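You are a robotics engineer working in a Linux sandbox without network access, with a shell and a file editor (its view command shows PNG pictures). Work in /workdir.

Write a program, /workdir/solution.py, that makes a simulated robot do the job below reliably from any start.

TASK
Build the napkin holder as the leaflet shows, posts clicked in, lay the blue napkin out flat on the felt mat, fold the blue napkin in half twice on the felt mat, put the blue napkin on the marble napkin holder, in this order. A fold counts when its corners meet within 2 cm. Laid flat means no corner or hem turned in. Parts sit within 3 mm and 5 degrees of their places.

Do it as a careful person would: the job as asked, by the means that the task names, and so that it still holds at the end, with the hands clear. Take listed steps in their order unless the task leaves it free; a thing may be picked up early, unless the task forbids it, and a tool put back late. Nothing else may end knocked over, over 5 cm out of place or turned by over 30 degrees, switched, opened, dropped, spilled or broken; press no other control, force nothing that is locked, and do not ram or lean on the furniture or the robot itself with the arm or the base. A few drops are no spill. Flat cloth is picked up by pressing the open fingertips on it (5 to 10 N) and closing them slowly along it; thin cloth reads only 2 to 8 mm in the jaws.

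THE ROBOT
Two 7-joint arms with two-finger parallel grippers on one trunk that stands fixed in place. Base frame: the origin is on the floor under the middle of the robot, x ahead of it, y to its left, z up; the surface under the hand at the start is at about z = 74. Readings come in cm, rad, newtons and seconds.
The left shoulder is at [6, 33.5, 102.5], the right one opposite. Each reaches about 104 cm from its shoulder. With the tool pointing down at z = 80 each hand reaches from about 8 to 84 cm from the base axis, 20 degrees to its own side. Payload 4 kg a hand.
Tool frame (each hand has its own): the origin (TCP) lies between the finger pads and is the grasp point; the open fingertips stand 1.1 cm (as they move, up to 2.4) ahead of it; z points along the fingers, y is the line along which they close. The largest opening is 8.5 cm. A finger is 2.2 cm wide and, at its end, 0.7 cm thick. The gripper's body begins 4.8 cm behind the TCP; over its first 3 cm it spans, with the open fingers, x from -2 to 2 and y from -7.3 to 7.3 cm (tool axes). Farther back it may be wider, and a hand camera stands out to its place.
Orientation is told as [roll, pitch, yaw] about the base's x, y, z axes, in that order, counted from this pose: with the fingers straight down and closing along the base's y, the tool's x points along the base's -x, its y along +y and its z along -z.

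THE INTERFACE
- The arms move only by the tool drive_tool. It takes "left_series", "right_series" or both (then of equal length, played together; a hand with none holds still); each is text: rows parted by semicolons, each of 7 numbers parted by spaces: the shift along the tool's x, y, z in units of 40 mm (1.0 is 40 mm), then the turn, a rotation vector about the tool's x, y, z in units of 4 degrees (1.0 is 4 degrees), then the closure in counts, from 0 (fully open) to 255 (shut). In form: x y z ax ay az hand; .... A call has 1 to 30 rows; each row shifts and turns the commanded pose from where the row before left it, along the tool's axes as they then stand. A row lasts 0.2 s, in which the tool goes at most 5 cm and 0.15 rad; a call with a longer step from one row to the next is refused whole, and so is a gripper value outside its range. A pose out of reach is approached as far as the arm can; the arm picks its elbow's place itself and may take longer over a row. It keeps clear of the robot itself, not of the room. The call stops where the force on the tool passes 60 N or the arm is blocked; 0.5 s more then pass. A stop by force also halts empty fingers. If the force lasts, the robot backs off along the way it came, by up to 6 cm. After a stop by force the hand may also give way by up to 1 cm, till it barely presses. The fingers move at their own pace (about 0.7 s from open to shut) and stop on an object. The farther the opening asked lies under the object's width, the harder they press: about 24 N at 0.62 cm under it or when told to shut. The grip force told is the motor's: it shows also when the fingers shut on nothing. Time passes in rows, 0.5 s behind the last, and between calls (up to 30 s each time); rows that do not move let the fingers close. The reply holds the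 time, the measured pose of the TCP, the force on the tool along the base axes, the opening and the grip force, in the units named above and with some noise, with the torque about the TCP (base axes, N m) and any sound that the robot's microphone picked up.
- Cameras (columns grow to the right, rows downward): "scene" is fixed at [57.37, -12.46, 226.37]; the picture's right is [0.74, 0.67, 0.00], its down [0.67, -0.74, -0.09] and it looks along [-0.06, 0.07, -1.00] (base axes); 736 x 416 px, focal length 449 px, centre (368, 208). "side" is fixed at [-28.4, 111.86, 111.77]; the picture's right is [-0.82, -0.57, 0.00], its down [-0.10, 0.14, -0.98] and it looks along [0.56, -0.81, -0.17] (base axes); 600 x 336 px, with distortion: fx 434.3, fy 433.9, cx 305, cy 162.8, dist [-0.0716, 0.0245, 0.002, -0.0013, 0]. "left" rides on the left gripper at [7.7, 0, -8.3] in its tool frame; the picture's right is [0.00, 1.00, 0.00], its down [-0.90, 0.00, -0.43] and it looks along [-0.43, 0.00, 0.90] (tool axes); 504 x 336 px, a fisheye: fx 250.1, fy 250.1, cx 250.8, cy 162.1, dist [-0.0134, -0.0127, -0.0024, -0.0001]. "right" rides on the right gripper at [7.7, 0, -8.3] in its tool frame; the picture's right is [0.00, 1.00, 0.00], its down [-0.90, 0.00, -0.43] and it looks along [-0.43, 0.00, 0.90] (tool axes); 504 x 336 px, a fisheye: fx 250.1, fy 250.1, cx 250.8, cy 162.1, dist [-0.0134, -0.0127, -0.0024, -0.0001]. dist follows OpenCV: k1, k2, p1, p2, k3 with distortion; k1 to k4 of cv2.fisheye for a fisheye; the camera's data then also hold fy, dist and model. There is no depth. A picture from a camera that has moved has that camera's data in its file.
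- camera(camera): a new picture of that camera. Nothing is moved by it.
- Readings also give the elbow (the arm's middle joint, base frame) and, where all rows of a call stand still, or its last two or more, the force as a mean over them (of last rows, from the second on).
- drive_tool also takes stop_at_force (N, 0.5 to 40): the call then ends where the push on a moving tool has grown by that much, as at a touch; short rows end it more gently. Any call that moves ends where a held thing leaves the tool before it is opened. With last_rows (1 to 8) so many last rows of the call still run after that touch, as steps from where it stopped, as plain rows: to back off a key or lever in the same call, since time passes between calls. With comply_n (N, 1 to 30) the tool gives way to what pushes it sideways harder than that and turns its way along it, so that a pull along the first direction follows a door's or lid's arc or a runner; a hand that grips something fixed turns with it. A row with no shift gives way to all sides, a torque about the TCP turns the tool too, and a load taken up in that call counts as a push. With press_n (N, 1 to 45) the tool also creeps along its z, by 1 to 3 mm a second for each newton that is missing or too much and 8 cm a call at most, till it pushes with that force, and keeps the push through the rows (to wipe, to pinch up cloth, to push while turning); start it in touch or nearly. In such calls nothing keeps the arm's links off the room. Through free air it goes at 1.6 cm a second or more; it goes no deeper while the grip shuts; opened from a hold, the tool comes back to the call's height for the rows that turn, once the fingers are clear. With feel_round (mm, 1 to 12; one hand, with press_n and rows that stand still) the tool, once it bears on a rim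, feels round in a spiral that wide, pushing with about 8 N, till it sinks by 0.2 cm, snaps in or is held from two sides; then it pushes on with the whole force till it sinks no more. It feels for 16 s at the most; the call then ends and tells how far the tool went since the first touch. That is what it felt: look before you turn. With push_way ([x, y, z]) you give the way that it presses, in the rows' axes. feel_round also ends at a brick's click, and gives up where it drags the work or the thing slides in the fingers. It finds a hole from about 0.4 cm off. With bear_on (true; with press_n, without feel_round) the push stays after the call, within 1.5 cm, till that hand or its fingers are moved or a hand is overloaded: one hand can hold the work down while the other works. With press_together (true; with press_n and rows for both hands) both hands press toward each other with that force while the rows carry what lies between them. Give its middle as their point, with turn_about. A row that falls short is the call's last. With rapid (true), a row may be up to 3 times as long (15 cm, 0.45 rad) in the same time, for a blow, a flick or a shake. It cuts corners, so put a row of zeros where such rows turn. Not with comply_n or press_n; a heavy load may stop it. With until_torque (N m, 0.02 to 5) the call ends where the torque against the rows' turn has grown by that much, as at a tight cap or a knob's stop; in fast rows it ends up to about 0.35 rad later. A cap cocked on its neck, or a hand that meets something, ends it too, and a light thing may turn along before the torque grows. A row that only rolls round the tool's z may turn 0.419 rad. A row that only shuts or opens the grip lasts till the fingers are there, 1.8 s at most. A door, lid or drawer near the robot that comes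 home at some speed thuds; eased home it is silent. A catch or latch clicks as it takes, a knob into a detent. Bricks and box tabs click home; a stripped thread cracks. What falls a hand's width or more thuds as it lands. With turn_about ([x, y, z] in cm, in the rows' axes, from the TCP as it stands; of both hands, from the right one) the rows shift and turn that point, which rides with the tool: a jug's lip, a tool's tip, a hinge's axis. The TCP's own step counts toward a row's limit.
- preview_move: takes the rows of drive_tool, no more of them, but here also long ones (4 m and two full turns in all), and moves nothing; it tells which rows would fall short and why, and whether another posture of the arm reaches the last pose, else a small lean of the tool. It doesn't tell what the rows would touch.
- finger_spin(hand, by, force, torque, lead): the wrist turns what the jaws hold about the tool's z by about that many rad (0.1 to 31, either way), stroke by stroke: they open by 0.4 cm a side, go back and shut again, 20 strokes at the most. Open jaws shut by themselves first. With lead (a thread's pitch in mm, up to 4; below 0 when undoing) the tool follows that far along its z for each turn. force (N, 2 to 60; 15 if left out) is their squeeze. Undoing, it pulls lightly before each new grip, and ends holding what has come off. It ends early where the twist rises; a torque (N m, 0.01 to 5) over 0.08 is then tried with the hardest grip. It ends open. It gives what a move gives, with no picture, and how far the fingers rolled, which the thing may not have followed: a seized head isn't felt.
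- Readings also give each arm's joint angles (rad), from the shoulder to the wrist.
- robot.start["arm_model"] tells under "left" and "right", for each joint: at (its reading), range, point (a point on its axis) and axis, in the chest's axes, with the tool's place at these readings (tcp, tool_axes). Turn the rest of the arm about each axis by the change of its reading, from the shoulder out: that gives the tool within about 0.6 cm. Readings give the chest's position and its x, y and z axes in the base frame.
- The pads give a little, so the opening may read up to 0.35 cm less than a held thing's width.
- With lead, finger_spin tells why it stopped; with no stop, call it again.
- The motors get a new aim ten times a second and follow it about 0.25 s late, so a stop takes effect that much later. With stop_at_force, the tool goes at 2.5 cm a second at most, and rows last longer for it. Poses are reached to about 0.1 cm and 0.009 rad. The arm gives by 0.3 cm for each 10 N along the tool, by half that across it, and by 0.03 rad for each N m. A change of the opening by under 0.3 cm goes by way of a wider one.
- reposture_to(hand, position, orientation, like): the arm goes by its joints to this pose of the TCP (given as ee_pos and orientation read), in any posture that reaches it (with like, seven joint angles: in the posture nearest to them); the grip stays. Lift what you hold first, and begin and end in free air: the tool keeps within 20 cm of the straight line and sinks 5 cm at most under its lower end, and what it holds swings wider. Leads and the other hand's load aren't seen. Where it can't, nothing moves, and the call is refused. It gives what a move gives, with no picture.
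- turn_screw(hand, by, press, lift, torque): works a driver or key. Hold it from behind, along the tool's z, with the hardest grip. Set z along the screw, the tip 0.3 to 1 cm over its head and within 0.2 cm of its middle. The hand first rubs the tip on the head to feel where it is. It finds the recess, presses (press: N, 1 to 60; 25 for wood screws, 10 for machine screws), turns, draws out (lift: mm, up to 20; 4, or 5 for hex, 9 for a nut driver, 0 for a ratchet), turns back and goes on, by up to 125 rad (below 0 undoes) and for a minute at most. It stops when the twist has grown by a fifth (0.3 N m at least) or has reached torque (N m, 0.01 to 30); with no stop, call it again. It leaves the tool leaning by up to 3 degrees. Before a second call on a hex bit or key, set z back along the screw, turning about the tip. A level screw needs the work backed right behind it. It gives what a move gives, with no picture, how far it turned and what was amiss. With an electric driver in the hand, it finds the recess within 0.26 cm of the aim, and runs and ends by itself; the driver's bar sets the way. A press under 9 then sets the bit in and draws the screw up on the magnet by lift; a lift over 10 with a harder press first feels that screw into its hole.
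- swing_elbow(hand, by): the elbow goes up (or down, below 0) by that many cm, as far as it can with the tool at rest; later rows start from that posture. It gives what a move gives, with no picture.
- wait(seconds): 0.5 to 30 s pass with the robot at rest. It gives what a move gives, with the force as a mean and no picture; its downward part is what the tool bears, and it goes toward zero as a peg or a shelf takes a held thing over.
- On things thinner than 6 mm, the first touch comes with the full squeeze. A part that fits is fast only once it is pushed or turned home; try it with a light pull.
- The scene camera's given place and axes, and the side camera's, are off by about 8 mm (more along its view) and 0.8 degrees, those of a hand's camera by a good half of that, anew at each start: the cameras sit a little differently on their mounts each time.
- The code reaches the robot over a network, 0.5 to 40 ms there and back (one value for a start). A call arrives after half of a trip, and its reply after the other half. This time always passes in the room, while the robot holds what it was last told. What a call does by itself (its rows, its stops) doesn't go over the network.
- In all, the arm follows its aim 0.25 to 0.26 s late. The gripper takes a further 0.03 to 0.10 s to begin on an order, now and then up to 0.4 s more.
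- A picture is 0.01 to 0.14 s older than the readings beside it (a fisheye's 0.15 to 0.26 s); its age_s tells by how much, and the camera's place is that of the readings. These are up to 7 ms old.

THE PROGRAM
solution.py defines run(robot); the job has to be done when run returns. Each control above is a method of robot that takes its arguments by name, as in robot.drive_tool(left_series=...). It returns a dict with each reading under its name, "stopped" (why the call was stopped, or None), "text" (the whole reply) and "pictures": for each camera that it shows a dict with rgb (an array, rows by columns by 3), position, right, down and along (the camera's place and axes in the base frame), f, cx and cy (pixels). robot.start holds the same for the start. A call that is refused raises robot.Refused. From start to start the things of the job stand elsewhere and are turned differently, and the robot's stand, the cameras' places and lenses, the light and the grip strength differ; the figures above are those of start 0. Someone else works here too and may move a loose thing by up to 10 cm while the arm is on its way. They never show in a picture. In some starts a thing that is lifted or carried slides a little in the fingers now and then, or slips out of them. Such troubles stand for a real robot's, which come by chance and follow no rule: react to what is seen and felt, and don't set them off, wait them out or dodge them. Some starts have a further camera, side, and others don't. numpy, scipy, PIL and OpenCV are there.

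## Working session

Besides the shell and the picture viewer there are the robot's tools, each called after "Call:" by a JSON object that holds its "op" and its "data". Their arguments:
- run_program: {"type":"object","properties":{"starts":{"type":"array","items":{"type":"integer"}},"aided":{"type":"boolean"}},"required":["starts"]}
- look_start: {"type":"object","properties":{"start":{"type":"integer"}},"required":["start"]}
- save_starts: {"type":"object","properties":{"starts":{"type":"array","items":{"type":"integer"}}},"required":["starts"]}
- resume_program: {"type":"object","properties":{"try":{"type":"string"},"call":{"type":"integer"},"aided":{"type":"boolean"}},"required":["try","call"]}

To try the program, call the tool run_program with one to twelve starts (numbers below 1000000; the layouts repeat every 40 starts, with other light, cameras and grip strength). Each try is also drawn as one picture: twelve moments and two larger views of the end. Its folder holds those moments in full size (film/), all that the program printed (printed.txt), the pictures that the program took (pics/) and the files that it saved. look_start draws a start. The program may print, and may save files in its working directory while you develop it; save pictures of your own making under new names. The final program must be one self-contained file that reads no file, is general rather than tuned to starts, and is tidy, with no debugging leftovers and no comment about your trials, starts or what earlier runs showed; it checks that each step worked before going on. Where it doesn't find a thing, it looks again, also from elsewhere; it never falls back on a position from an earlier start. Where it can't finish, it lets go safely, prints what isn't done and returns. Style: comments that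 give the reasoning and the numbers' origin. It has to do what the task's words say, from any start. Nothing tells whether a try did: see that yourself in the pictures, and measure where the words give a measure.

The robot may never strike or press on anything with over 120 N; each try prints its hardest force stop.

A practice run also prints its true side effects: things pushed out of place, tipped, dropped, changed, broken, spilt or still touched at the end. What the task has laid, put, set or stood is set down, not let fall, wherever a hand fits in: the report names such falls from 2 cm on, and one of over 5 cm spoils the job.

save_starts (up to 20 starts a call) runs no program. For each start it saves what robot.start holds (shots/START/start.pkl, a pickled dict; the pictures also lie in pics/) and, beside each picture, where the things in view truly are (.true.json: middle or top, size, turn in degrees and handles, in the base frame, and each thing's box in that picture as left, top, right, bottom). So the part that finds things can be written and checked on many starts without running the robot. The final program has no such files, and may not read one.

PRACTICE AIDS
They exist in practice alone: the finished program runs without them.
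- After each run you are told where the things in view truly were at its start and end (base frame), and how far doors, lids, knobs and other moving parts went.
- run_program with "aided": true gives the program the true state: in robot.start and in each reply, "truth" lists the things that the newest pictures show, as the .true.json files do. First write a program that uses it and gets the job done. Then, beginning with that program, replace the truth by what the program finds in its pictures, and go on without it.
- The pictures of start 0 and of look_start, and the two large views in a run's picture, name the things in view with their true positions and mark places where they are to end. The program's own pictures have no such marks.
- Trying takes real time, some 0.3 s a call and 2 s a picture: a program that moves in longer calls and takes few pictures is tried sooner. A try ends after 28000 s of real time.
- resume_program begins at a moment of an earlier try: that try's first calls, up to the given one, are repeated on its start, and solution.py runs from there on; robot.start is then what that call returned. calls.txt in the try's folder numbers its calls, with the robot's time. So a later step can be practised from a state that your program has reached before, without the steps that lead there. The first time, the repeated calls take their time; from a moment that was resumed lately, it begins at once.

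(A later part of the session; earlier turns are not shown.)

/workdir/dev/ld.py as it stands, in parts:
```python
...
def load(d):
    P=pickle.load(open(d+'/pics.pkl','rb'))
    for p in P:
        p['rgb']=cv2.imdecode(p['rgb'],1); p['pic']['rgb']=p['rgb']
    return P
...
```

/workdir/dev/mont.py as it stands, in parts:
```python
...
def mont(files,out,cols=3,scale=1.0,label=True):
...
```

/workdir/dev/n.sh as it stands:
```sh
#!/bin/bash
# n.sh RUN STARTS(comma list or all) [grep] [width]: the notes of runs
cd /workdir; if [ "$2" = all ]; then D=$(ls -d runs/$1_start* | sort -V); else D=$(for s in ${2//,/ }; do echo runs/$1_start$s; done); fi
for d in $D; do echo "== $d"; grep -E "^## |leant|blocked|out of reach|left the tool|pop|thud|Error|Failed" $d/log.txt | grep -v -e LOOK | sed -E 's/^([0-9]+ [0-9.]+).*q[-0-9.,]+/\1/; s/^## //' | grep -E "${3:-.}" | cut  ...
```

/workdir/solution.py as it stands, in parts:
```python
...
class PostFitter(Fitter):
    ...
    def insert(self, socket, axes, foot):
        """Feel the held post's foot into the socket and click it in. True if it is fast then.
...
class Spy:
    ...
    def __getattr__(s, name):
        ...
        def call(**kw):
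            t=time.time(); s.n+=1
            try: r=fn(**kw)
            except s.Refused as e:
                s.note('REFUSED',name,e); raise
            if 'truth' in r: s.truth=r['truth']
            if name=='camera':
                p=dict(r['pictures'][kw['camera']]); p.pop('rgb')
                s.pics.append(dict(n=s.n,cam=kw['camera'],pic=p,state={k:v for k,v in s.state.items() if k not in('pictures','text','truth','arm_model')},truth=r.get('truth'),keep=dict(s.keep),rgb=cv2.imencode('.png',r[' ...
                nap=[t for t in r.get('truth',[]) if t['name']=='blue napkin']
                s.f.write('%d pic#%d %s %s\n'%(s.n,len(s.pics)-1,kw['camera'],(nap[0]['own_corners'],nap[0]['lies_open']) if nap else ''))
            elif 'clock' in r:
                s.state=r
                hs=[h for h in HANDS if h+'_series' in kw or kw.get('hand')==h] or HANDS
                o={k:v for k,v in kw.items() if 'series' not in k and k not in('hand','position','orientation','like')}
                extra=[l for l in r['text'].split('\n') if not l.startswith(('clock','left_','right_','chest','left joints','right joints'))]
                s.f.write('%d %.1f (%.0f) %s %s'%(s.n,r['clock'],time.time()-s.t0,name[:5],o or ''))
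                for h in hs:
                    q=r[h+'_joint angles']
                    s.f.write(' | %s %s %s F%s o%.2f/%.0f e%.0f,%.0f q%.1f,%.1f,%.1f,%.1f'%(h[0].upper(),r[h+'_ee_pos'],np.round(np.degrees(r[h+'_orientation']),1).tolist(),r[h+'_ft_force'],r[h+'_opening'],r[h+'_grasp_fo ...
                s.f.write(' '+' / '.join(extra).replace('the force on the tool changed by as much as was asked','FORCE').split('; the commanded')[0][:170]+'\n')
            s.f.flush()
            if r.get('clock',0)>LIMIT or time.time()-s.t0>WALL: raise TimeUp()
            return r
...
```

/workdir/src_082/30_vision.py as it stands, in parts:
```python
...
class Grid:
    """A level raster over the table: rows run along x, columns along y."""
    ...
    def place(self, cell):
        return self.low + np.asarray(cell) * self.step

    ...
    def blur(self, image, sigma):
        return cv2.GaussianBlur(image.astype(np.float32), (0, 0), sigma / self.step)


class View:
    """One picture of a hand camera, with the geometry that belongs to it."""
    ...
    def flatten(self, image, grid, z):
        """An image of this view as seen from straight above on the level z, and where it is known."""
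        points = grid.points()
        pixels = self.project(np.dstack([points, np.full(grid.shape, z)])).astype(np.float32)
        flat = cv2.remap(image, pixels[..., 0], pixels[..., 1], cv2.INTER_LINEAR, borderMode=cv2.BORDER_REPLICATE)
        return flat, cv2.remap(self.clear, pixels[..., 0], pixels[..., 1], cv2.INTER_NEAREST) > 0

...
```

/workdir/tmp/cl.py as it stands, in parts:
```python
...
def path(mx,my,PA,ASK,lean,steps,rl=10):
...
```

View /workdir/tmp/a.png

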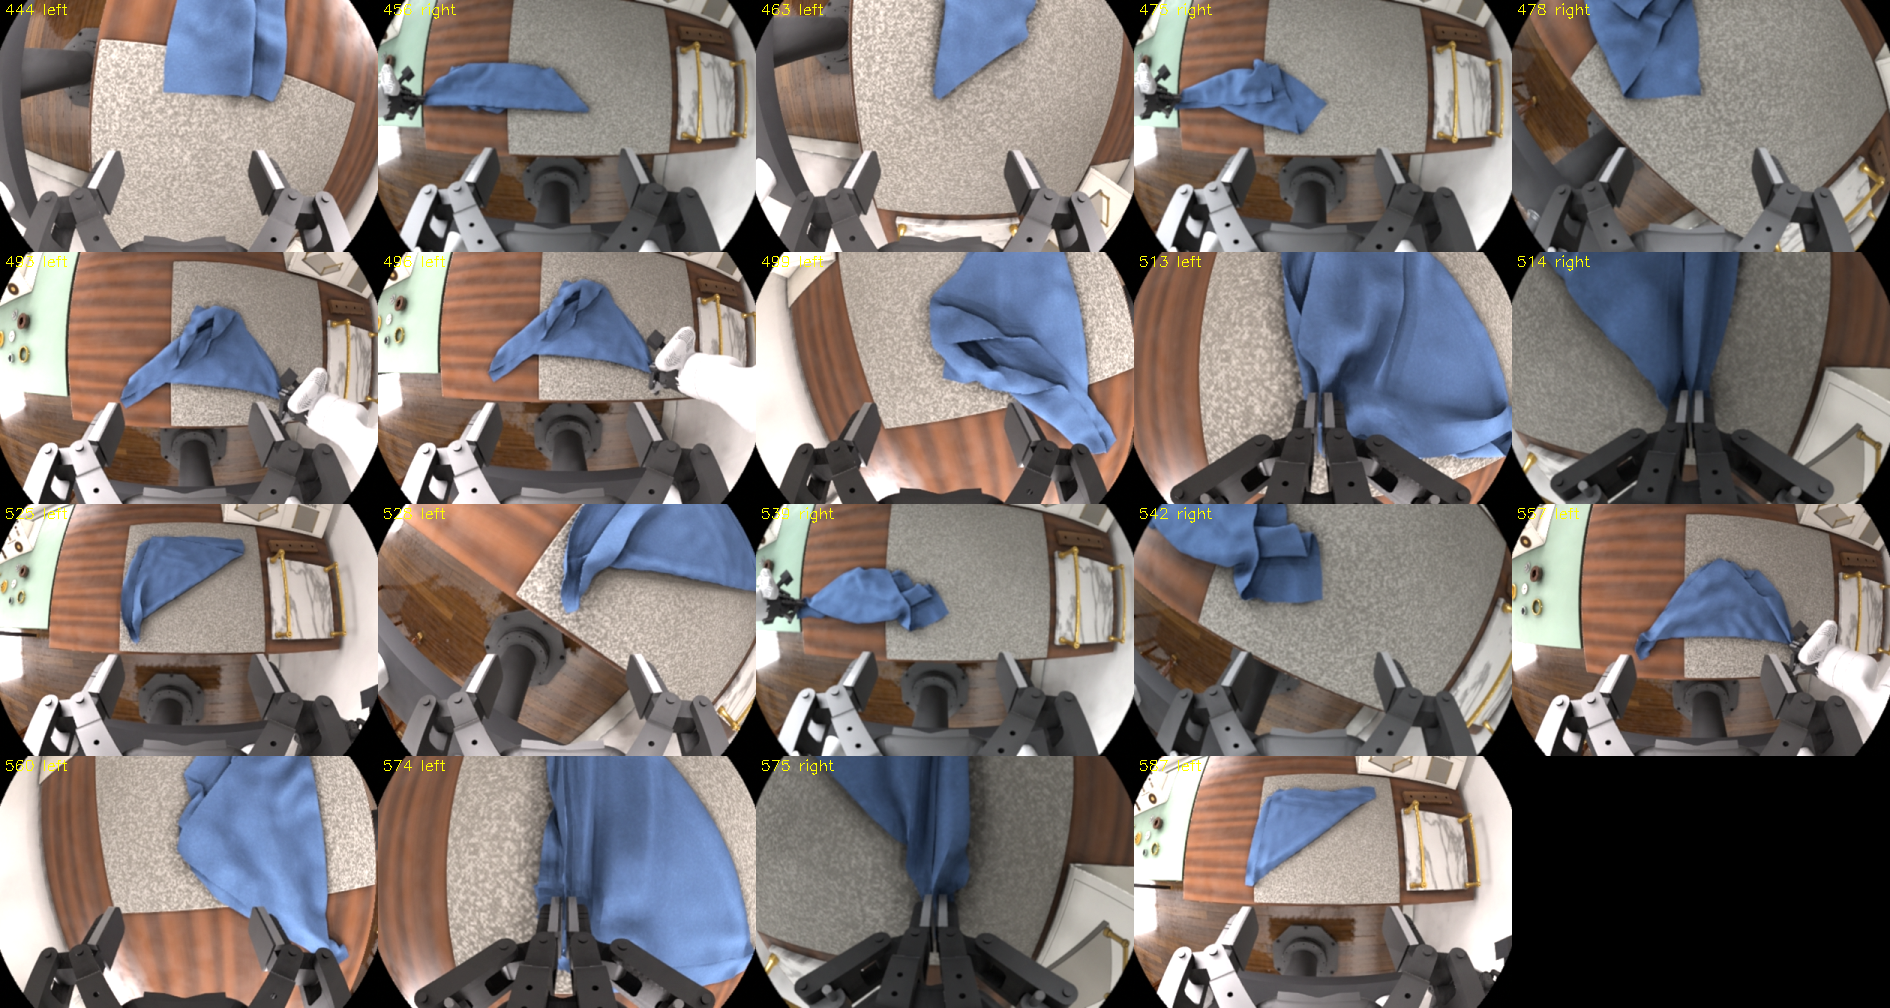

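```bash
cd /workdir; for f in runs/08[2-4]_start*/log.txt runs/07[4-9]_start*/log.txt; do awk -v n=$(dirname $f | sed 's/runs.//') '/APEX/{a=$3" "$4; p=""; s=1} s==1&&/PINCHED/{p=p" "$4} s==1&&/## LAY/{l=$4; s=2} s>=1&&/OUTLINE/&&s==2{print n, a, p, "span",l, "share",$3; s=0}' $f; done 2>/dev/null | head -50; cat > tmp/v.py <<'E'
import sys; sys.path.insert(0,'dev'); sys.path.insert(0,'.')
from ld import *
import solution as S
ims=[]
for s,n in ((1,515),(3,414),(5,478),(11,540),(12,504),(18,643),(22,517)):
    p=[p for p in load('runs/084_start%d'%s) if p['n']==n][0]
    T=[t for t in p['truth'] if t['name']=='blue napkin'][0]; C=np.array(T['own_corners'])
    v=S.View(p['pic']) if not hasattr(S,'mkview') else None
    g=S.Grid(C[:,:2].mean(0)+(2,-2),7,0.04)
    rgb=np.stack([v.flatten(p['rgb'][...,k].astype(float),g,74.8)[0] for k in range(3)],-1)
    im=np.clip(rgb*1.4,0,255).astype(np.uint8)[::-1,::-1].copy()
    fl=np.log(g.blur(rgb.sum(2),0.13)+3); sl=np.hypot(*np.gradient(fl,g.step))[::-1,::-1]
    im2=cv2.cvtColor(np.clip(sl*200,0,255).astype(np.uint8),cv2.COLOR_GRAY2RGB)
    for c in C:
        ij=(c[:2]-g.place(np.zeros(2)))/g.step; cv2.circle(im2,(int(im.shape[1]-ij[1]),int(im.shape[0]-ij[0])),4,(255,0,0),1)
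    cv2.putText(im,'%d'%s,(4,14),0,0.5,(255,255,0),1); ims.append(np.vstack([im,im2]))
mont(ims,'tmp/a.png',4)
E
grep -n "class View" -A28 src/30_vision.py; grep -n "class Grid" -A28 src/30_vision.py; python tmp/v.py
```

```text
082_start0 32.44 98.07  0.19} span 33.31 share 0.97
082_start0 26.08 108.97  0.18} span 28.41 share 0.74
082_start1 28.56 116.22  0.33} span 32.44 share 0.97
082_start1 31.82 94.76  0.2} span 31.84 share 0.87
082_start10 28.72 114.79  0.18} span 30.49 share 0.86
082_start13 31.70 96.53  0.17} span 33.69 share 0.95
082_start15 32.80 95.10  0.2} span 33.23 share 0.91
082_start15 25.09 98.69  0.23} span 25.12 share 0.68
082_start15 29.16 100.28  0.19} span 28.48 share 0.80
082_start3 33.99 87.58  0.19} span 33.83 share 0.90
082_start3 31.98 101.97  0.21} span 33.16 share 0.85
082_start4 23.75 100.23  0.19, span 33.39 share 0.67
082_start4 30.51 98.48  0.19} span 33.04 share 0.95
082_start6 30.00 121.99  0.14} 0.13} 0.18} span 28.27 share 0.78
082_start7 33.08 92.90  0.19} span 33.38 share 0.93
082_start8 31.19 97.12  0.2} span 35.21 share 0.82
084_start1 25.20 118.72  0.18} span 26.99 share 0.69
084_start11 34.43 99.10  0.19} span 33.29 share 0.98
084_start12 34.24 95.28  0.19} span 33.42 share 0.93
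084_start15 32.01 98.08  0.22} span 33.14 share 0.97
084_start16 31.98 115.99  0.24} span 31.73 share 0.92
084_start18 26.32 118.41  0.22} span 27.26 share 0.92
084_start2 26.97 92.07  0.19} span 28.99 share 0.88
084_start20 27.55 150.00  0.29} span 25.23 share 0.48
084_start20 28.80 150.00  0.3} span 26.82 share 0.46
084_start22 30.97 95.86  0.2} span 32.73 share 0.85
084_start24 29.55 94.47  0.03} 0.15} span 29.06 share 0.93
084_start3 34.12 95.85  0.2} span 33.74 share 0.98
084_start5 29.24 100.90  0.23} span 31.57 share 0.95
074_start11 32.87 96.90  0.21} span 33.73 share 0.97
074_start12 28.78 150.00  0.68} span 28.23 share 0.81
074_start2 27.14 94.19  0.18} span 28.54 share 0.80
074_start5 29.83 95.82  0.19} span 33.40 share 0.96
074_start7 32.31 92.23  0.2} span 33.18 share 0.93
39:class View:
40-    """One picture of a hand camera, with the geometry that belongs to it."""
41-
42-    def __init__(self, picture, pose, opening, mount=np.zeros(6), balance=np.ones(3)):
43-        self.picture, self.pose, self.opening = picture, pose, opening
44-        self.rgb = picture["rgb"].astype(np.float32) * np.float32(balance)
45-        self.focal = np.array([picture["f"], picture.get("fy", picture["f"])])
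46-        self.centre = np.array([picture["cx"], picture["cy"]])
47-        self.dist = np.array(picture["dist"], float)
48-        self.remount(mount)
49-        self.clear = self._clear_pixels()
50-
51-    def rebalanced(self, balance):
52-        return View(self.picture, self.pose, self.opening, self.mount, balance)
53-
54-    def remount(self, mount):
55-        """Apply the camera's error on its mount: a shift and a turn in the camera's own axes."""
56-        self.mount = mount
57-        axes = np.array([self.picture[k] for k in ("right", "down", "along")], float).T
58-        self.origin = np.array(self.picture["position"], float) + axes @ mount[:3]
59-        self.axes = axes @ turn(mount[3:])
60-
61-    def _spread(self, angle):
62-        k, square = self.dist, angle * angle
63-        return 1 + square * (k[0] + square * (k[1] + square * (k[2] + square * k[3])))
64-
65-    def project(self, points):
66-        local = (np.asarray(points, float) - self.origin) @ self.axes
67-        side = np.maximum(np.hypot(local[..., 0], local[..., 1]), 1e-9)
14:class Grid:
15-    """A level raster over the table: rows run along x, columns along y."""
16-
17-    def __init__(self, middle, half, step):
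18-        half = np.broadcast_to(half, 2)
19-        self.low, self.step = np.asarray(middle[:2], float) - half, step
20-        self.shape = tuple(int(2 * h / step) + 1 for h in half)
21-
22-    def points(self):
23-        return self.place(np.indices(self.shape).transpose(1, 2, 0))
24-
25-    def place(self, cell):
26-        return self.low + np.asarray(cell) * self.step
27-
28-    def cell(self, xy):
29-        return (np.asarray(xy)[..., :2] - self.low) / self.step
30-
31-    def sample(self, image, xy):
32-        cell = self.cell(xy)
33-        return ndimage.map_coordinates(image.astype(np.float32), [cell[..., 0], cell[..., 1]], order=1)
34-
35-    def blur(self, image, sigma):
36-        return cv2.GaussianBlur(image.astype(np.float32), (0, 0), sigma / self.step)
37-
38-
39-class View:
40-    """One picture of a hand camera, with the geometry that belongs to it."""
41-
42-    def __init__(self, picture, pose, opening, mount=np.zeros(6), balance=np.ones(3)):Traceback (most recent call last):
  File "/workdir/tmp/v.py", line 8, in <module>
    v=S.View(p['pic']) if not hasattr(S,'mkview') else None
      ~~~~~~^^^^^^^^^^
TypeError: View.__init__() missing 2 required positional arguments: 'pose' and 'opening'
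```

View /workdir/tmp/a.png

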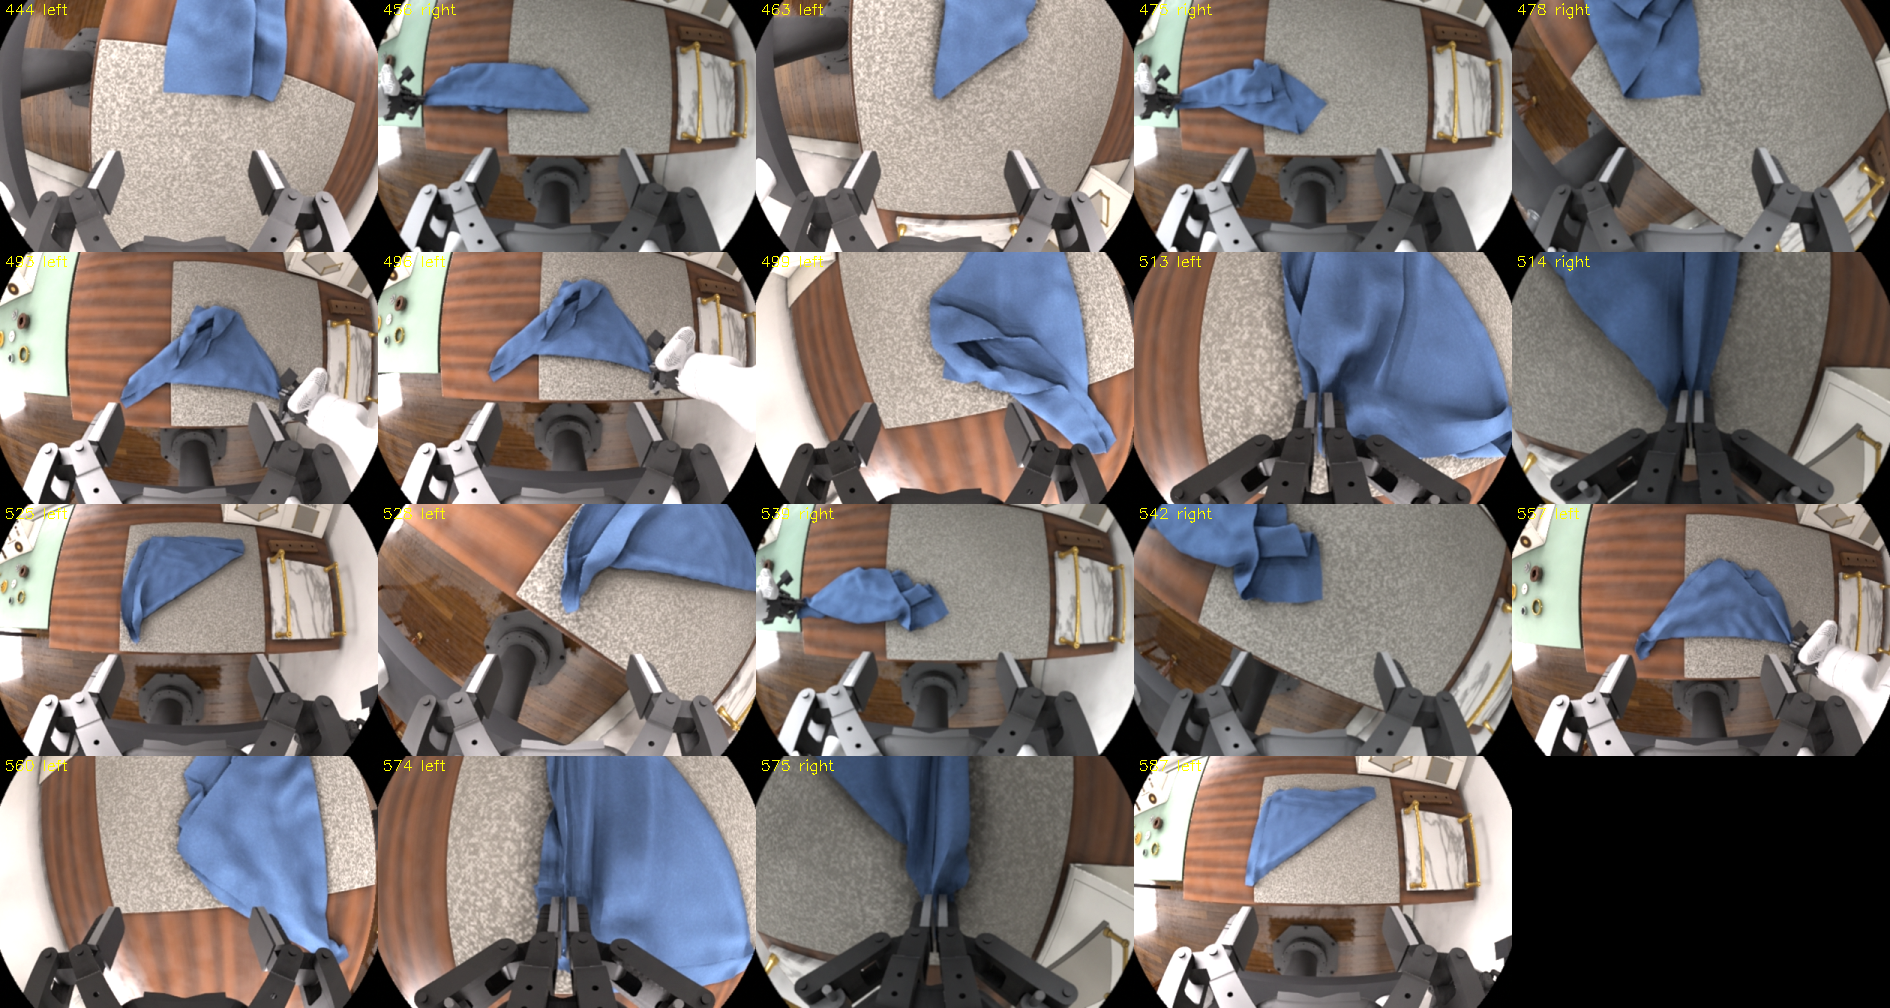

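```bash
cd /workdir; sed -i "s/v=S.View(p\['pic'\]).*/v=S.View(p['pic'],(np.zeros(3),np.eye(3)),8.5)/" tmp/v.py; sed -n 68,125p src/30_vision.py; python tmp/v.py; cat src/40_work.py | sed -n 1,121p
```

```text
        angle = np.minimum(np.arctan2(side, local[..., 2]), 1.5)
        return local[..., :2] * (angle * self._spread(angle) / side)[..., None] * self.focal + self.centre

    def ray(self, pixels):
        flat = (np.asarray(pixels, float) - self.centre) / self.focal
        radius = np.maximum(np.linalg.norm(flat, axis=-1), 1e-9)
        angle = radius
        for _ in range(6):
            angle = radius / self._spread(angle)
        return np.concatenate([flat * (np.sin(angle) / radius)[..., None], np.cos(angle)[..., None]], -1) @ self.axes.T

    def on_plane(self, pixels, z):
        ray = self.ray(pixels)
        return (self.origin + ray * ((z - self.origin[2]) / ray[..., 2])[..., None])[..., :2]

    def _clear_pixels(self):
        """The pixels inside the lens's circle that the hand's own fingers leave free."""
        clear = np.zeros(self.rgb.shape[:2], np.uint8)
        cv2.circle(clear, tuple(int(c) for c in self.centre), int(0.99 * self.focal[0]), 1, -1)
        gap, tip = self.opening / 2, tip_ahead(self.opening)
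        pad = [(1.3, gap - 0.15, tip + 0.2), (1.3, gap + 1.0, tip + 0.2), (1.3, gap + 1.9, tip - 1.8),
               (1.3, gap - 0.15, tip - 4.0), (1.3, gap + 2.1, tip - 4.0)]
        links = [(1.9, gap - 0.3, tip - 3.4), (1.9, gap + 3.0, tip - 3.2), (2.0, 7.4, tip - 5.0),
                 (2.0, 7.4, -8.5), (2.0, 0.6, -8.5)]
        for part in (pad, links):
            for side in (-1, 1):
                corners = np.array([(x * front, y * side, z) for x, y, z in part for front in (-1, 1)])
                pixels = self.project(self.pose[0] + corners @ self.pose[1].T)
                cv2.fillConvexPoly(clear, cv2.convexHull(np.round(pixels).astype(np.int32)), 0)
        clear[-16:] = 0  # the gripper's body
        return clear

    def flatten(self, image, grid, z):
        """An image of this view as seen from straight above on the level z, and where it is known."""
        points = grid.points()
        pixels = self.project(np.dstack([points, np.full(grid.shape, z)])).astype(np.float32)
        flat = cv2.remap(image, pixels[..., 0], pixels[..., 1], cv2.INTER_LINEAR, borderMode=cv2.BORDER_REPLICATE)
        return flat, cv2.remap(self.clear, pixels[..., 0], pixels[..., 1], cv2.INTER_NEAREST) > 0

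    @cached_property
    def brass(self):
        """Yellowness: 1 on brass, lit or not, 0 on grey things and on the red-brown wood."""
        red, green, blue = self.rgb.transpose(2, 0, 1)
        return np.clip((1.5 * green - blue - 0.5 * red) / (0.1 * (red + green + blue) + 8) - 0.15, 0, 1)

    @cached_property
    def blue(self):
        """Blueness: over 0.5 on the napkin, in its shadows too."""
        red, green, blue = cv2.GaussianBlur(self.rgb, (0, 0), 0.5).transpose(2, 0, 1)
        return np.clip((blue - 0.7 * red - 0.3 * green - 2) / (0.16 * (red + green + blue) + 10), -1, 2)


def peak(score):
    """The highest place of a score map, between its cells, and its value."""
    cell = np.array(np.unravel_index(np.argmax(score), score.shape))
    place = cell.astype(float)
    for axis in (0, 1):
        if 0 < cell[axis] < score.shape[axis] - 1:

# ---------------------------------------------------------------------------------------------
# Looking
# ---------------------------------------------------------------------------------------------

SIDE = {"left": 1, "right": -1}
PARKED = {"left": np.array([38.0, 44.0, 106.0]), "right": np.array([30.0, -34.0, 104.0])}
SWIVEL = {"left": 0.0, "right": 0.25}  # the third joint with the elbow up; the right one keeps off the wall
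SIGHT = unit([-0.27, 0.0, 0.96])  # in the tool's axes: the middle of what the fingers leave free


class Bench:
    """The arms and their cameras, and what is known of the table."""

    def __init__(self, robot):
        self.robot, self.arms = robot, Arms(robot)
        self.mount = {hand: np.zeros(6) for hand in HANDS}
        self.balance = {hand: np.ones(3) for hand in HANDS}
        self.mat = self.holder = None

    def look(self, hand):
        """A picture with the arm at rest; it is up to 0.26 s old and the arm as much behind its aim."""
        self.arms.wait(0.5)
        note('LOOK', sys._getframe(1).f_code.co_name.replace('look_at', sys._getframe(2).f_code.co_name), self.robot.n + 1)  # DEV
        picture = self.robot.camera(camera=hand)["pictures"][hand]
        return View(picture, self.arms.pose(hand), self.arms.opening(hand), self.mount[hand], self.balance[hand])

    def trouble(self, hand, position, axes):
        """The arm's strain, plus how far its wrist would come into the strip before the wall."""
        wrist = position - HAND_LENGTH * axes[:, 2]
        limit = self.mat.middle[1] - 46 if self.mat else -40
        return strain(hand, position, axes) + 3 * max(0, limit - wrist[1])

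    def look_at(self, hand, point, z, side, lean=0.0, grip=None):
        """Look at a point with the TCP at the height z, leaning more where the arm's range asks for it."""
        poses = []
        for away, extra in itertools.product((0, 15, 30), (0, 10, -10, 20, -20, 30)):
            axes = tilt(tool(side, lean + extra * DEG), way(outward(hand, point)), away * DEG)
            camera, sight = axes @ CAMERA_IN_TOOL, axes @ SIGHT
            poses.append((at(point - camera - sight * (point[2] - z - camera[2]) / sight[2], z), axes))
        self.arms.go(hand, *min(poses, key=lambda pose: self.trouble(hand, *pose)), grip)
        return self.look(hand)

    def above(self, hand, z):
        """The place over the hand at a height, drawn toward the shoulder where the arm is too short for it."""
        position, axes = self.arms.aim[hand]
        short = max(0.0, arm_shape(hand, at(position, z), axes)[0] - 71)
        return at(position[:2] - way(outward(hand, position)) * short * 1.2, z)

    def rise(self, hand, z):
        if self.arms.aim[hand][0][2] < z - 0.1:
            self.arms.go(hand, self.above(hand, z), speed=15)

    def park(self, hand):
        """Take a hand out of the way. Moves near the shoulder let the elbow wander, so it is set up again."""
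        self.rise(hand, 92)
        self.arms.straighten(hand, SWIVEL[hand], 0.5)
        self.arms.go(hand, PARKED[hand], tool(0), 0)

    def get_ready(self):
        """Bring both arms into the elbow-up posture that the moves are planned for."""
        arms = self.arms
        homes = {"left": np.array([45.0, 24.0, 106.0]), "right": np.array([45.0, -14.0, 106.0])}
        arms.move({hand: (home, turn(UP * (outward(hand, home) - outward(hand, arms.position(hand))))
                          @ arms.pose(hand)[1], 0) for hand, home in homes.items()})
        arms.move({hand: (home, tool(0, 20 * DEG)) for hand, home in homes.items()})
        for hand in HANDS:
            arms.straighten(hand, SWIVEL[hand])
        self.park("left")

    def survey(self):
        """Find the mat, true the right camera on it, and find the mat again and the marble base."""
        for x, y, z in ((54, -5, 114), (60, -15, 112), (48, 5, 112), (54, -5, 100)):
            view = self.look_at("right", at((x, y), MAT_Z), z, 0, 10 * DEG)
            self.mat = find_mat(view.rebalanced(felt_balance([view], (x, y))))
            if self.mat:
                break
        else:
            raise Failed("the felt mat was not found")
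        self.true_camera("right")
        view = self.look_at("right", at(self.mat.place(3, 0), MAT_Z), 117, self.mat.yaw, 20 * DEG)
        self.mat = find_mat(view) or self.mat
        note('MAT', self.mat.middle, self.mat.yaw / DEG, truth('felt mat', 'top'))  # DEV
        self.find_base()

    def true_camera(self, hand):
        for shift in ((0, 0), (-5, 4), (-5, -4)):
            middle = at(self.mat.place(*shift), MAT_Z)
            views = [self.look_at(hand, middle, z, -SIDE[hand] * side * DEG, lean * DEG)
                     for side, z, lean in ((-60, 96, 0), (0, 86, 20), (70, 86, 0), (140, 92, 10))]
            self.balance[hand] = felt_balance(views, middle)
            self.mount[hand], misfit = calibrate([view.rebalanced(self.balance[hand]) for view in views], middle)
            note('CAL', hand, self.mount[hand][:3], self.mount[hand][3:] / DEG, misfit * 100)  # DEV
            self.robot.keep[hand] = (self.mount[hand], self.balance[hand])  # DEV
            if misfit < 0.04:
                return

    def find_base(self):
        """Look for the marble base where it was last seen, then beside the mat.

        Once the rails are on, they hide the sockets and show the place themselves.
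        """
        places = [self.holder.middle] if self.holder else []
        places += [self.mat.place(0, -33), self.mat.place(-8, -40), self.mat.place(6, -25), self.mat.place(0, 0)]
        self.rise("right", 92)
        holding = self.arms.grip["right"] == 255 and self.arms.opening("right") > 0.5
        for place in places:
            view = self.look_at("right", at(place, MARBLE_Z), 104, 0, 10 * DEG, 255 if holding else 0)
            holder = find_railed_holder(view, place) or find_holder(view)
            if holder:
                self.holder = holder
                note('HOLDER', holder.middle, holder.yaw / DEG, truth('marble napkin holder', 'top'))  # DEV
                return
        raise Failed("the marble base was not found")

    def floor(self, xy):
        """The height of what a thing at this place lies on."""
        if np.all(np.abs(self.holder.local(xy)) < MARBLE_HALF):
            return MARBLE_Z
        return MAT_Z if np.all(np.abs(self.mat.local(xy)) < MAT_HALF) else TABLE_Z
```

View /workdir/tmp/a.png

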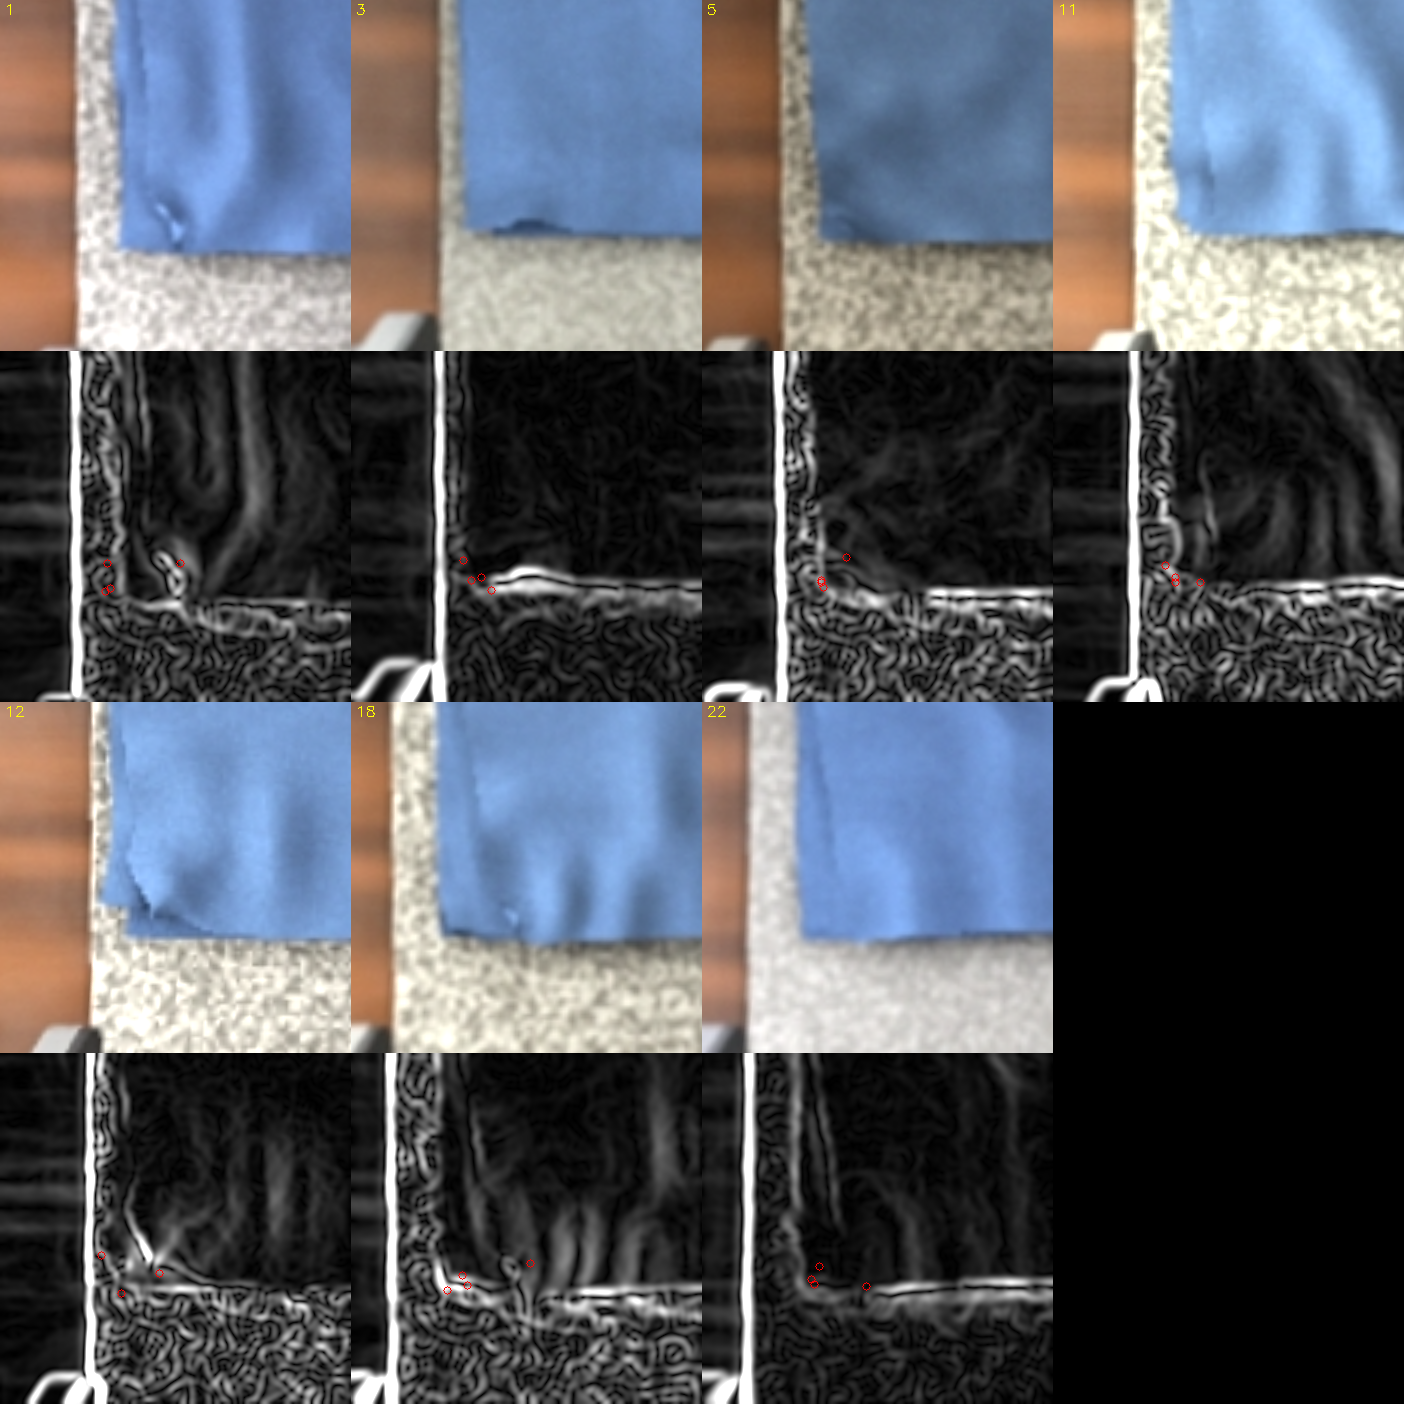

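```bash
cd /workdir; dev/n.sh 084 1,3,5,11,12,18,22 'VAR 1 1|HOLDER.*x' 260; cat src/25_cloth_motion.py; sed -n 1,236p src/20_motion.py
```

```text
== runs/084_start1
VAR 1 1 3 567 [62.14, -40.39, 76.36] T[[48.6, -30.7, 75.8], [48.5, -30.7, 75.7], [48.4, -31.7, 75.8], [48.7, -31.2, 75.7]] 0.21 gaps[0.1, 0.5, 0.5, 0.6, 1.0, 1.0]
== runs/084_start3
VAR 1 1 0 447 [47.38, -35.82, 76.54] T[[34.2, -27.8, 75.8], [34.2, -26.8, 75.7], [33.9, -26.6, 75.8], [34.2, -28.8, 75.8]] 0.2 gaps[0.4, 1.0, 1.0, 1.2, 2.0, 2.2]
== runs/084_start5
VAR 1 1 3 530 [57.56, -40.31, 76.31] T[[45.1, -31.1, 75.9], [45.5, -30.8, 75.9], [45.4, -31.4, 75.9], [45.6, -30.4, 75.7]] 0.19 gaps[0.4, 0.5, 0.5, 0.6, 0.9, 1.0]
== runs/084_start11
VAR 1 1 0 572 [47.13, -40.83, 76.73] T[[34.7, -31.3, 75.8], [33.8, -31.3, 76.0], [34.0, -31.5, 77.1], [34.7, -31.1, 75.7]] 0.2 gaps[0.2, 0.9, 1.0, 1.1, 1.5, 1.6]
== runs/084_start12
VAR 1 1 2 551 [62.52, -45.46, 76.66] T[[48.5, -38.1, 75.7], [48.8, -37.3, 75.7], [48.9, -35.5, 76.0], [48.8, -35.7, 75.7]] 0.22 gaps[0.4, 0.9, 1.6, 1.8, 2.4, 2.6]
== runs/084_start18
== runs/084_start22
VAR 1 1 0 550 [52.43, -40.94, 76.54] T[[38.5, -32.2, 76.1], [39.0, -32.1, 75.8], [38.6, -33.2, 75.8], [38.4, -32.6, 76.1]] 0.21 gaps[0.4, 0.6, 0.7, 0.8, 1.0, 1.2]

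def tilt(axes, toward, angle):
    """The same tool with its fingers leaning by a further angle toward a level direction."""
    return turn(-at(left_of(toward), 0) * angle) @ axes


def easy(hand, position, side):
    """Tool axes for `side`, leaning from or toward the shoulder as little as the arm's range allows."""
    options = [tool(side, lean * DEG, outward(hand, position)) for lean in sorted(range(-30, 91, 5), key=abs)]
    return min(options, key=lambda axes: strain(hand, *tips(position, axes)))


def level(hand, position, side):
    """The same with the closing line kept level, as both fingertips must bear on flat cloth."""
    options = [tool(side, lean * DEG) for lean in sorted(range(-35, 36, 5), key=abs)]
    return min(options, key=lambda axes: strain(hand, *tips(position, axes)))


def tips(position, axes, *grip):
    """The goal that puts the shut fingertips at a position."""
    return (position - 2.45 * axes[:, 2], axes, *grip)

# ---------------------------------------------------------------------------------------------
# Motion
# ---------------------------------------------------------------------------------------------

FINGERS_DOWN = np.diag([-1.0, 1.0, -1.0])
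SHOULDER = {"left": np.array([6.0, 33.5, 102.5]), "right": np.array([6.0, -33.5, 102.5])}
UPPER_ARM, FOREARM, HAND_LENGTH = 42.1, 31.5, 31.0  # from the joint points of arm_model
ROW_SHIFT, ROW_TURN = 4.8, 0.145  # a little under what a row may do
GIVE = np.array([0.015, 0.015, 0.03])  # cm for each N along the tool's axes


def tool(side, lean=0.0, toward=None):
    """Tool axes with the fingers down and the camera on the side that has the heading `side`.

    The fingers then lean by `lean` toward the heading `toward`. By default that is the camera's
    side, which keeps the closing line level.
    """
    axes = turn(UP * (side - math.pi)) @ FINGERS_DOWN
    return turn(-at(left_of(way(side if toward is None else toward)), 0) * lean) @ axes


def elbow_and_wrist(hand, position, axes):
    """Where they are for a pose of the tool, with the elbow up."""
    wrist = position - HAND_LENGTH * axes[:, 2]
    along, span = unit(wrist - SHOULDER[hand]), min(norm(wrist - SHOULDER[hand]), UPPER_ARM + FOREARM - 0.1)
    foot = (UPPER_ARM ** 2 - FOREARM ** 2 + span ** 2) / (2 * span)
    height = math.sqrt(max(UPPER_ARM ** 2 - foot ** 2, 0))
    return SHOULDER[hand] + along * foot + unit(UP - along * along[2]) * height, wrist


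def arm_shape(hand, position, axes):
    """Shoulder-to-wrist distance, wrist bend and wrist twist.

    The twist is 0 with the camera opposite the elbow; the last joint ends at +-175 degrees of it.
    """
    elbow, wrist = elbow_and_wrist(hand, position, axes)
    forearm = axes.T @ unit(wrist - elbow)
    return norm(wrist - SHOULDER[hand]), math.acos(np.clip(forearm[2], -1, 1)), math.atan2(forearm[1], forearm[0])


def crowding(poses):
    """By how much the middle lines of the forearms and hands come nearer than 20 cm; at 12 they balk."""
    lines = []
    for hand, (position, axes) in poses.items():
        elbow, wrist = elbow_and_wrist(hand, position, axes)
        lines.append(np.r_[np.linspace(elbow, wrist, 8), np.linspace(wrist, position, 8)])
    return max(0.0, 20 - np.linalg.norm(lines[0][:, None] - lines[1], axis=2).min())


def strain(hand, position, axes):
    """How far a pose lies outside the range in which the arm moves freely; 0 inside it."""
    stretch, bend, twist = arm_shape(hand, position, axes)
    return (max(0, stretch - 70.0) + max(0, 29.0 - stretch)
            + max(0, bend - 106 * DEG) * 20 + max(0, 20 * DEG - bend) * 20
            + max(0, abs(twist) - 155 * DEG) * 20)


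def outward(hand, position):
    return heading(np.asarray(position[:2]) - SHOULDER[hand][:2])


def grip_for(opening):
    """Closure counts for an opening in cm (measured with empty fingers)."""
    return int(round(np.interp(opening, [0.0, 0.4, 1.8, 4.52, 8.5], [255, 240, 200, 120, 0])))


class Arms:
    """Drives the hands to poses given in the base frame."""

    def __init__(self, robot):
        self.robot = robot
        self.state = robot.start
        self.aim = {hand: self.pose(hand) for hand in HANDS}
        self.grip = {hand: grip_for(self.opening(hand)) if self.opening(hand) > 1.6 else 255 for hand in HANDS}

    def pose(self, hand):
        axes = Rotation.from_euler("xyz", self.state[hand + "_orientation"]).as_matrix() @ FINGERS_DOWN
        return np.array(self.state[hand + "_ee_pos"], float), axes

    def position(self, hand):
        return self.pose(hand)[0]

    def opening(self, hand):
        return self.state[hand + "_opening"]

    def force(self, hand):
        return np.array(self.state[hand + "_ft_force"], float)

    def play(self, paths, still_held=None, **options):
        """Run rows through the poses {hand: [(position, axes, grip), ...]}; True if not stopped.

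        Cloth that settles in the jaws can pass for a lost load. The rows go on if `still_held` says so.
        """
        series = {}
        for hand, path in paths.items():
            position, axes = self.aim[hand]
            series[hand] = []
            for new_position, new_axes, grip in path:
                shift = axes.T @ (new_position - position) / 4.0
                spin = axes.T @ turn_between(axes, new_axes) / (4 * DEG)
                series[hand].append(" ".join("%.4f" % v for v in (*shift, *spin)) + " %d" % grip)
                position, axes = new_position, new_axes
        count = len(next(iter(series.values())))
        for first in range(0, count, 30):
            last = min(first + 30, count)
            self.state = self.robot.drive_tool(
                **{hand + "_series": ";".join(rows[first:last]) for hand, rows in series.items()}, **options)
            for hand, path in paths.items():
                self.aim[hand], self.grip[hand] = path[last - 1][:2], path[last - 1][2]
            # The robot keeps its commanded pose from call to call, but moves it at a stop, while it
            # presses and where a row falls short. The measured pose and the arm's give then tell it.
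            moved = self.state["stopped"] or "press_n" in options or "out of reach" in self.state["text"]
            for hand in paths:
                position, axes = self.pose(hand)
                force = axes.T @ self.force(hand)
                if norm(force) > 3:
                    position = position - axes @ (force * GIVE)
                off = norm(position - self.aim[hand][0]) > 0.3 or norm(turn_between(axes, self.aim[hand][1])) > 0.02
                if moved or (off and norm(force) < 4):
                    self.aim[hand] = (position, axes)
            if self.state["stopped"]:
                lost = re.search(r"in row (\d+).*left the tool", self.state["text"])
                if not (lost and still_held and still_held()):
                    return False
                row = first + int(lost.group(1)) - 1
                return self.play({hand: path[row:] for hand, path in paths.items()}, still_held if row else None, **options)
        return True

    def line(self, hand, start, goal):
        """A pose as a function of 0..1 on a straight way, and its length, swing and roll.

        The hand rolls the way round that keeps the last joint off its ends.
        """
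        (p, a), (q, b) = start, goal
        cross = np.cross(a[:, 2], b[:, 2])
        swing = unit(cross) * math.atan2(norm(cross), a[:, 2] @ b[:, 2])
        rest = (turn(swing) @ a).T @ b
        roll = math.atan2(rest[1, 0], rest[0, 0])

        def pose(s, roll):
            return p + (q - p) * s, turn(swing * s) @ a @ turn(UP * roll * s)

        def wound(roll):
            twist = np.unwrap([arm_shape(hand, *pose(s, roll))[2] for s in np.linspace(0, 1, 17)])
            if start is self.aim[hand]:
                joint = self.state[hand + "_joint angles"][6] * (1 if hand == "right" else -1)
                twist += 2 * math.pi * round((joint - twist[0]) / (2 * math.pi))
            return max(abs(twist[-1]), 175 * DEG) + 0.01 * abs(roll)

        if abs(roll) > 0.1:
            roll = min(roll, roll - math.copysign(2 * math.pi, roll), key=wound)
        return (lambda s: pose(s, roll)), norm(q - p), norm(swing), abs(roll)

    def move(self, goals, speed=20.0, rest=0, **options):
        """Move straight to {hand: (position, axes[, grip])}; a list of such goals is a way through them.

        None keeps a value. The speed is in cm/s; `rest` rows that stand still are added.
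        """
        goals = goals if isinstance(goals, list) else [goals]
        paths = {hand: [] for hand in goals[0]}
        poses = {hand: self.aim[hand] for hand in paths}
        grips = {hand: self.grip[hand] for hand in paths}
        for goal in goals:
            lines, count = {}, 1
            for hand, (position, axes, *grip) in goal.items():
                end = (poses[hand][0] if position is None else np.array(position, float),
                       poses[hand][1] if axes is None else axes)
                lines[hand], length, swing, roll = self.line(hand, poses[hand], end)
                rows = max(length / min(speed * 0.2, ROW_SHIFT), math.hypot(swing, roll) / ROW_TURN)
                count = max(count, math.ceil(rows - 1e-6))
                poses[hand], grips[hand] = end, grip[0] if grip else grips[hand]
            for hand, pose in lines.items():
                paths[hand] += [(*pose(k / count), grips[hand]) for k in range(1, count + 1)]
        return self.play({hand: path + path[-1:] * rest for hand, path in paths.items()}, **options)

    def go(self, hand, position=None, axes=None, grip=None, **options):
        return self.move({hand: (position, axes) if grip is None else (position, axes, grip)}, **options)

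    def shift(self, hand, by, **options):
        return self.go(hand, self.aim[hand][0] + by, **options)

    def settle(self, hand, position, axes, speed=10.0):
        """Go to a pose and take out most of the 1 mm and half degree that the joints' play leaves."""
        if not self.go(hand, position, axes, speed=speed):
            return False
        for _ in range(3):
            now, now_axes = self.pose(hand)
            error, twist = position - now, turn_between(now_axes, axes)
            if norm(error[:2]) < 0.07 and abs(error[2]) < 0.15 and norm(twist) < 0.005:
                break
            aim, aim_axes = self.aim[hand]
            self.go(hand, aim + 0.6 * error, turn(0.6 * twist) @ aim_axes)
        return True

    def tool_pose(self, hand, angles):
        """Forward kinematics from the arm model in the start readings."""
        model = self.robot.start["arm_model"][hand]
        position, axes = np.array(model["tcp"], float), np.array(model["tool_axes"], float).T
        for k in reversed(range(7)):
            swing, point = turn(unit(model["axis"][k]) * (angles[k] - model["at"][k])), np.array(model["point"][k])
            position, axes = point + swing @ (position - point), swing @ axes
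        return position + self.state["chest position"], axes

    def straighten(self, hand, swivel, within=0.15):
        """Set the arm's third joint, which swings the elbow, while the tool stays where it is.

        Rows leave that joint nearly as it is, so the posture then holds for the moves that follow.
        A wrist that has bent through straight to its other side is turned back as well.
        """
        angles = np.array(self.state[hand + "_joint angles"], float)
        if angles[5] < 0:
            angles[4:] = angles[4] + math.pi, -angles[5], angles[6] + math.pi
        elif abs(angles[2] - swivel) < within:
            return
        position, axes = self.pose(hand)

        def miss(q, third):
            p, a = self.tool_pose(hand, q)
            return np.r_[p - position, 30 * turn_between(a, axes), 30 * (q[2] - third)]

        for third in np.linspace(angles[2], swivel, 5)[1:]:
            angles = least_squares(miss, angles, args=(third,)).x
        try:
            self.state = self.robot.reposture_to(
                hand=hand, position=self.state[hand + "_ee_pos"], orientation=self.state[hand + "_orientation"],
                like=[float(wrap(q)) for q in angles])
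        except self.robot.Refused:
            self.state = self.robot.swing_elbow(hand=hand, by=20)
        self.aim[hand] = self.pose(hand)

    def heard(self, sound):
        return any(line.startswith("heard") and sound in line for line in self.state["text"].split("\n"))

    def wait(self, seconds):
        self.state = self.robot.wait(seconds=seconds)
```

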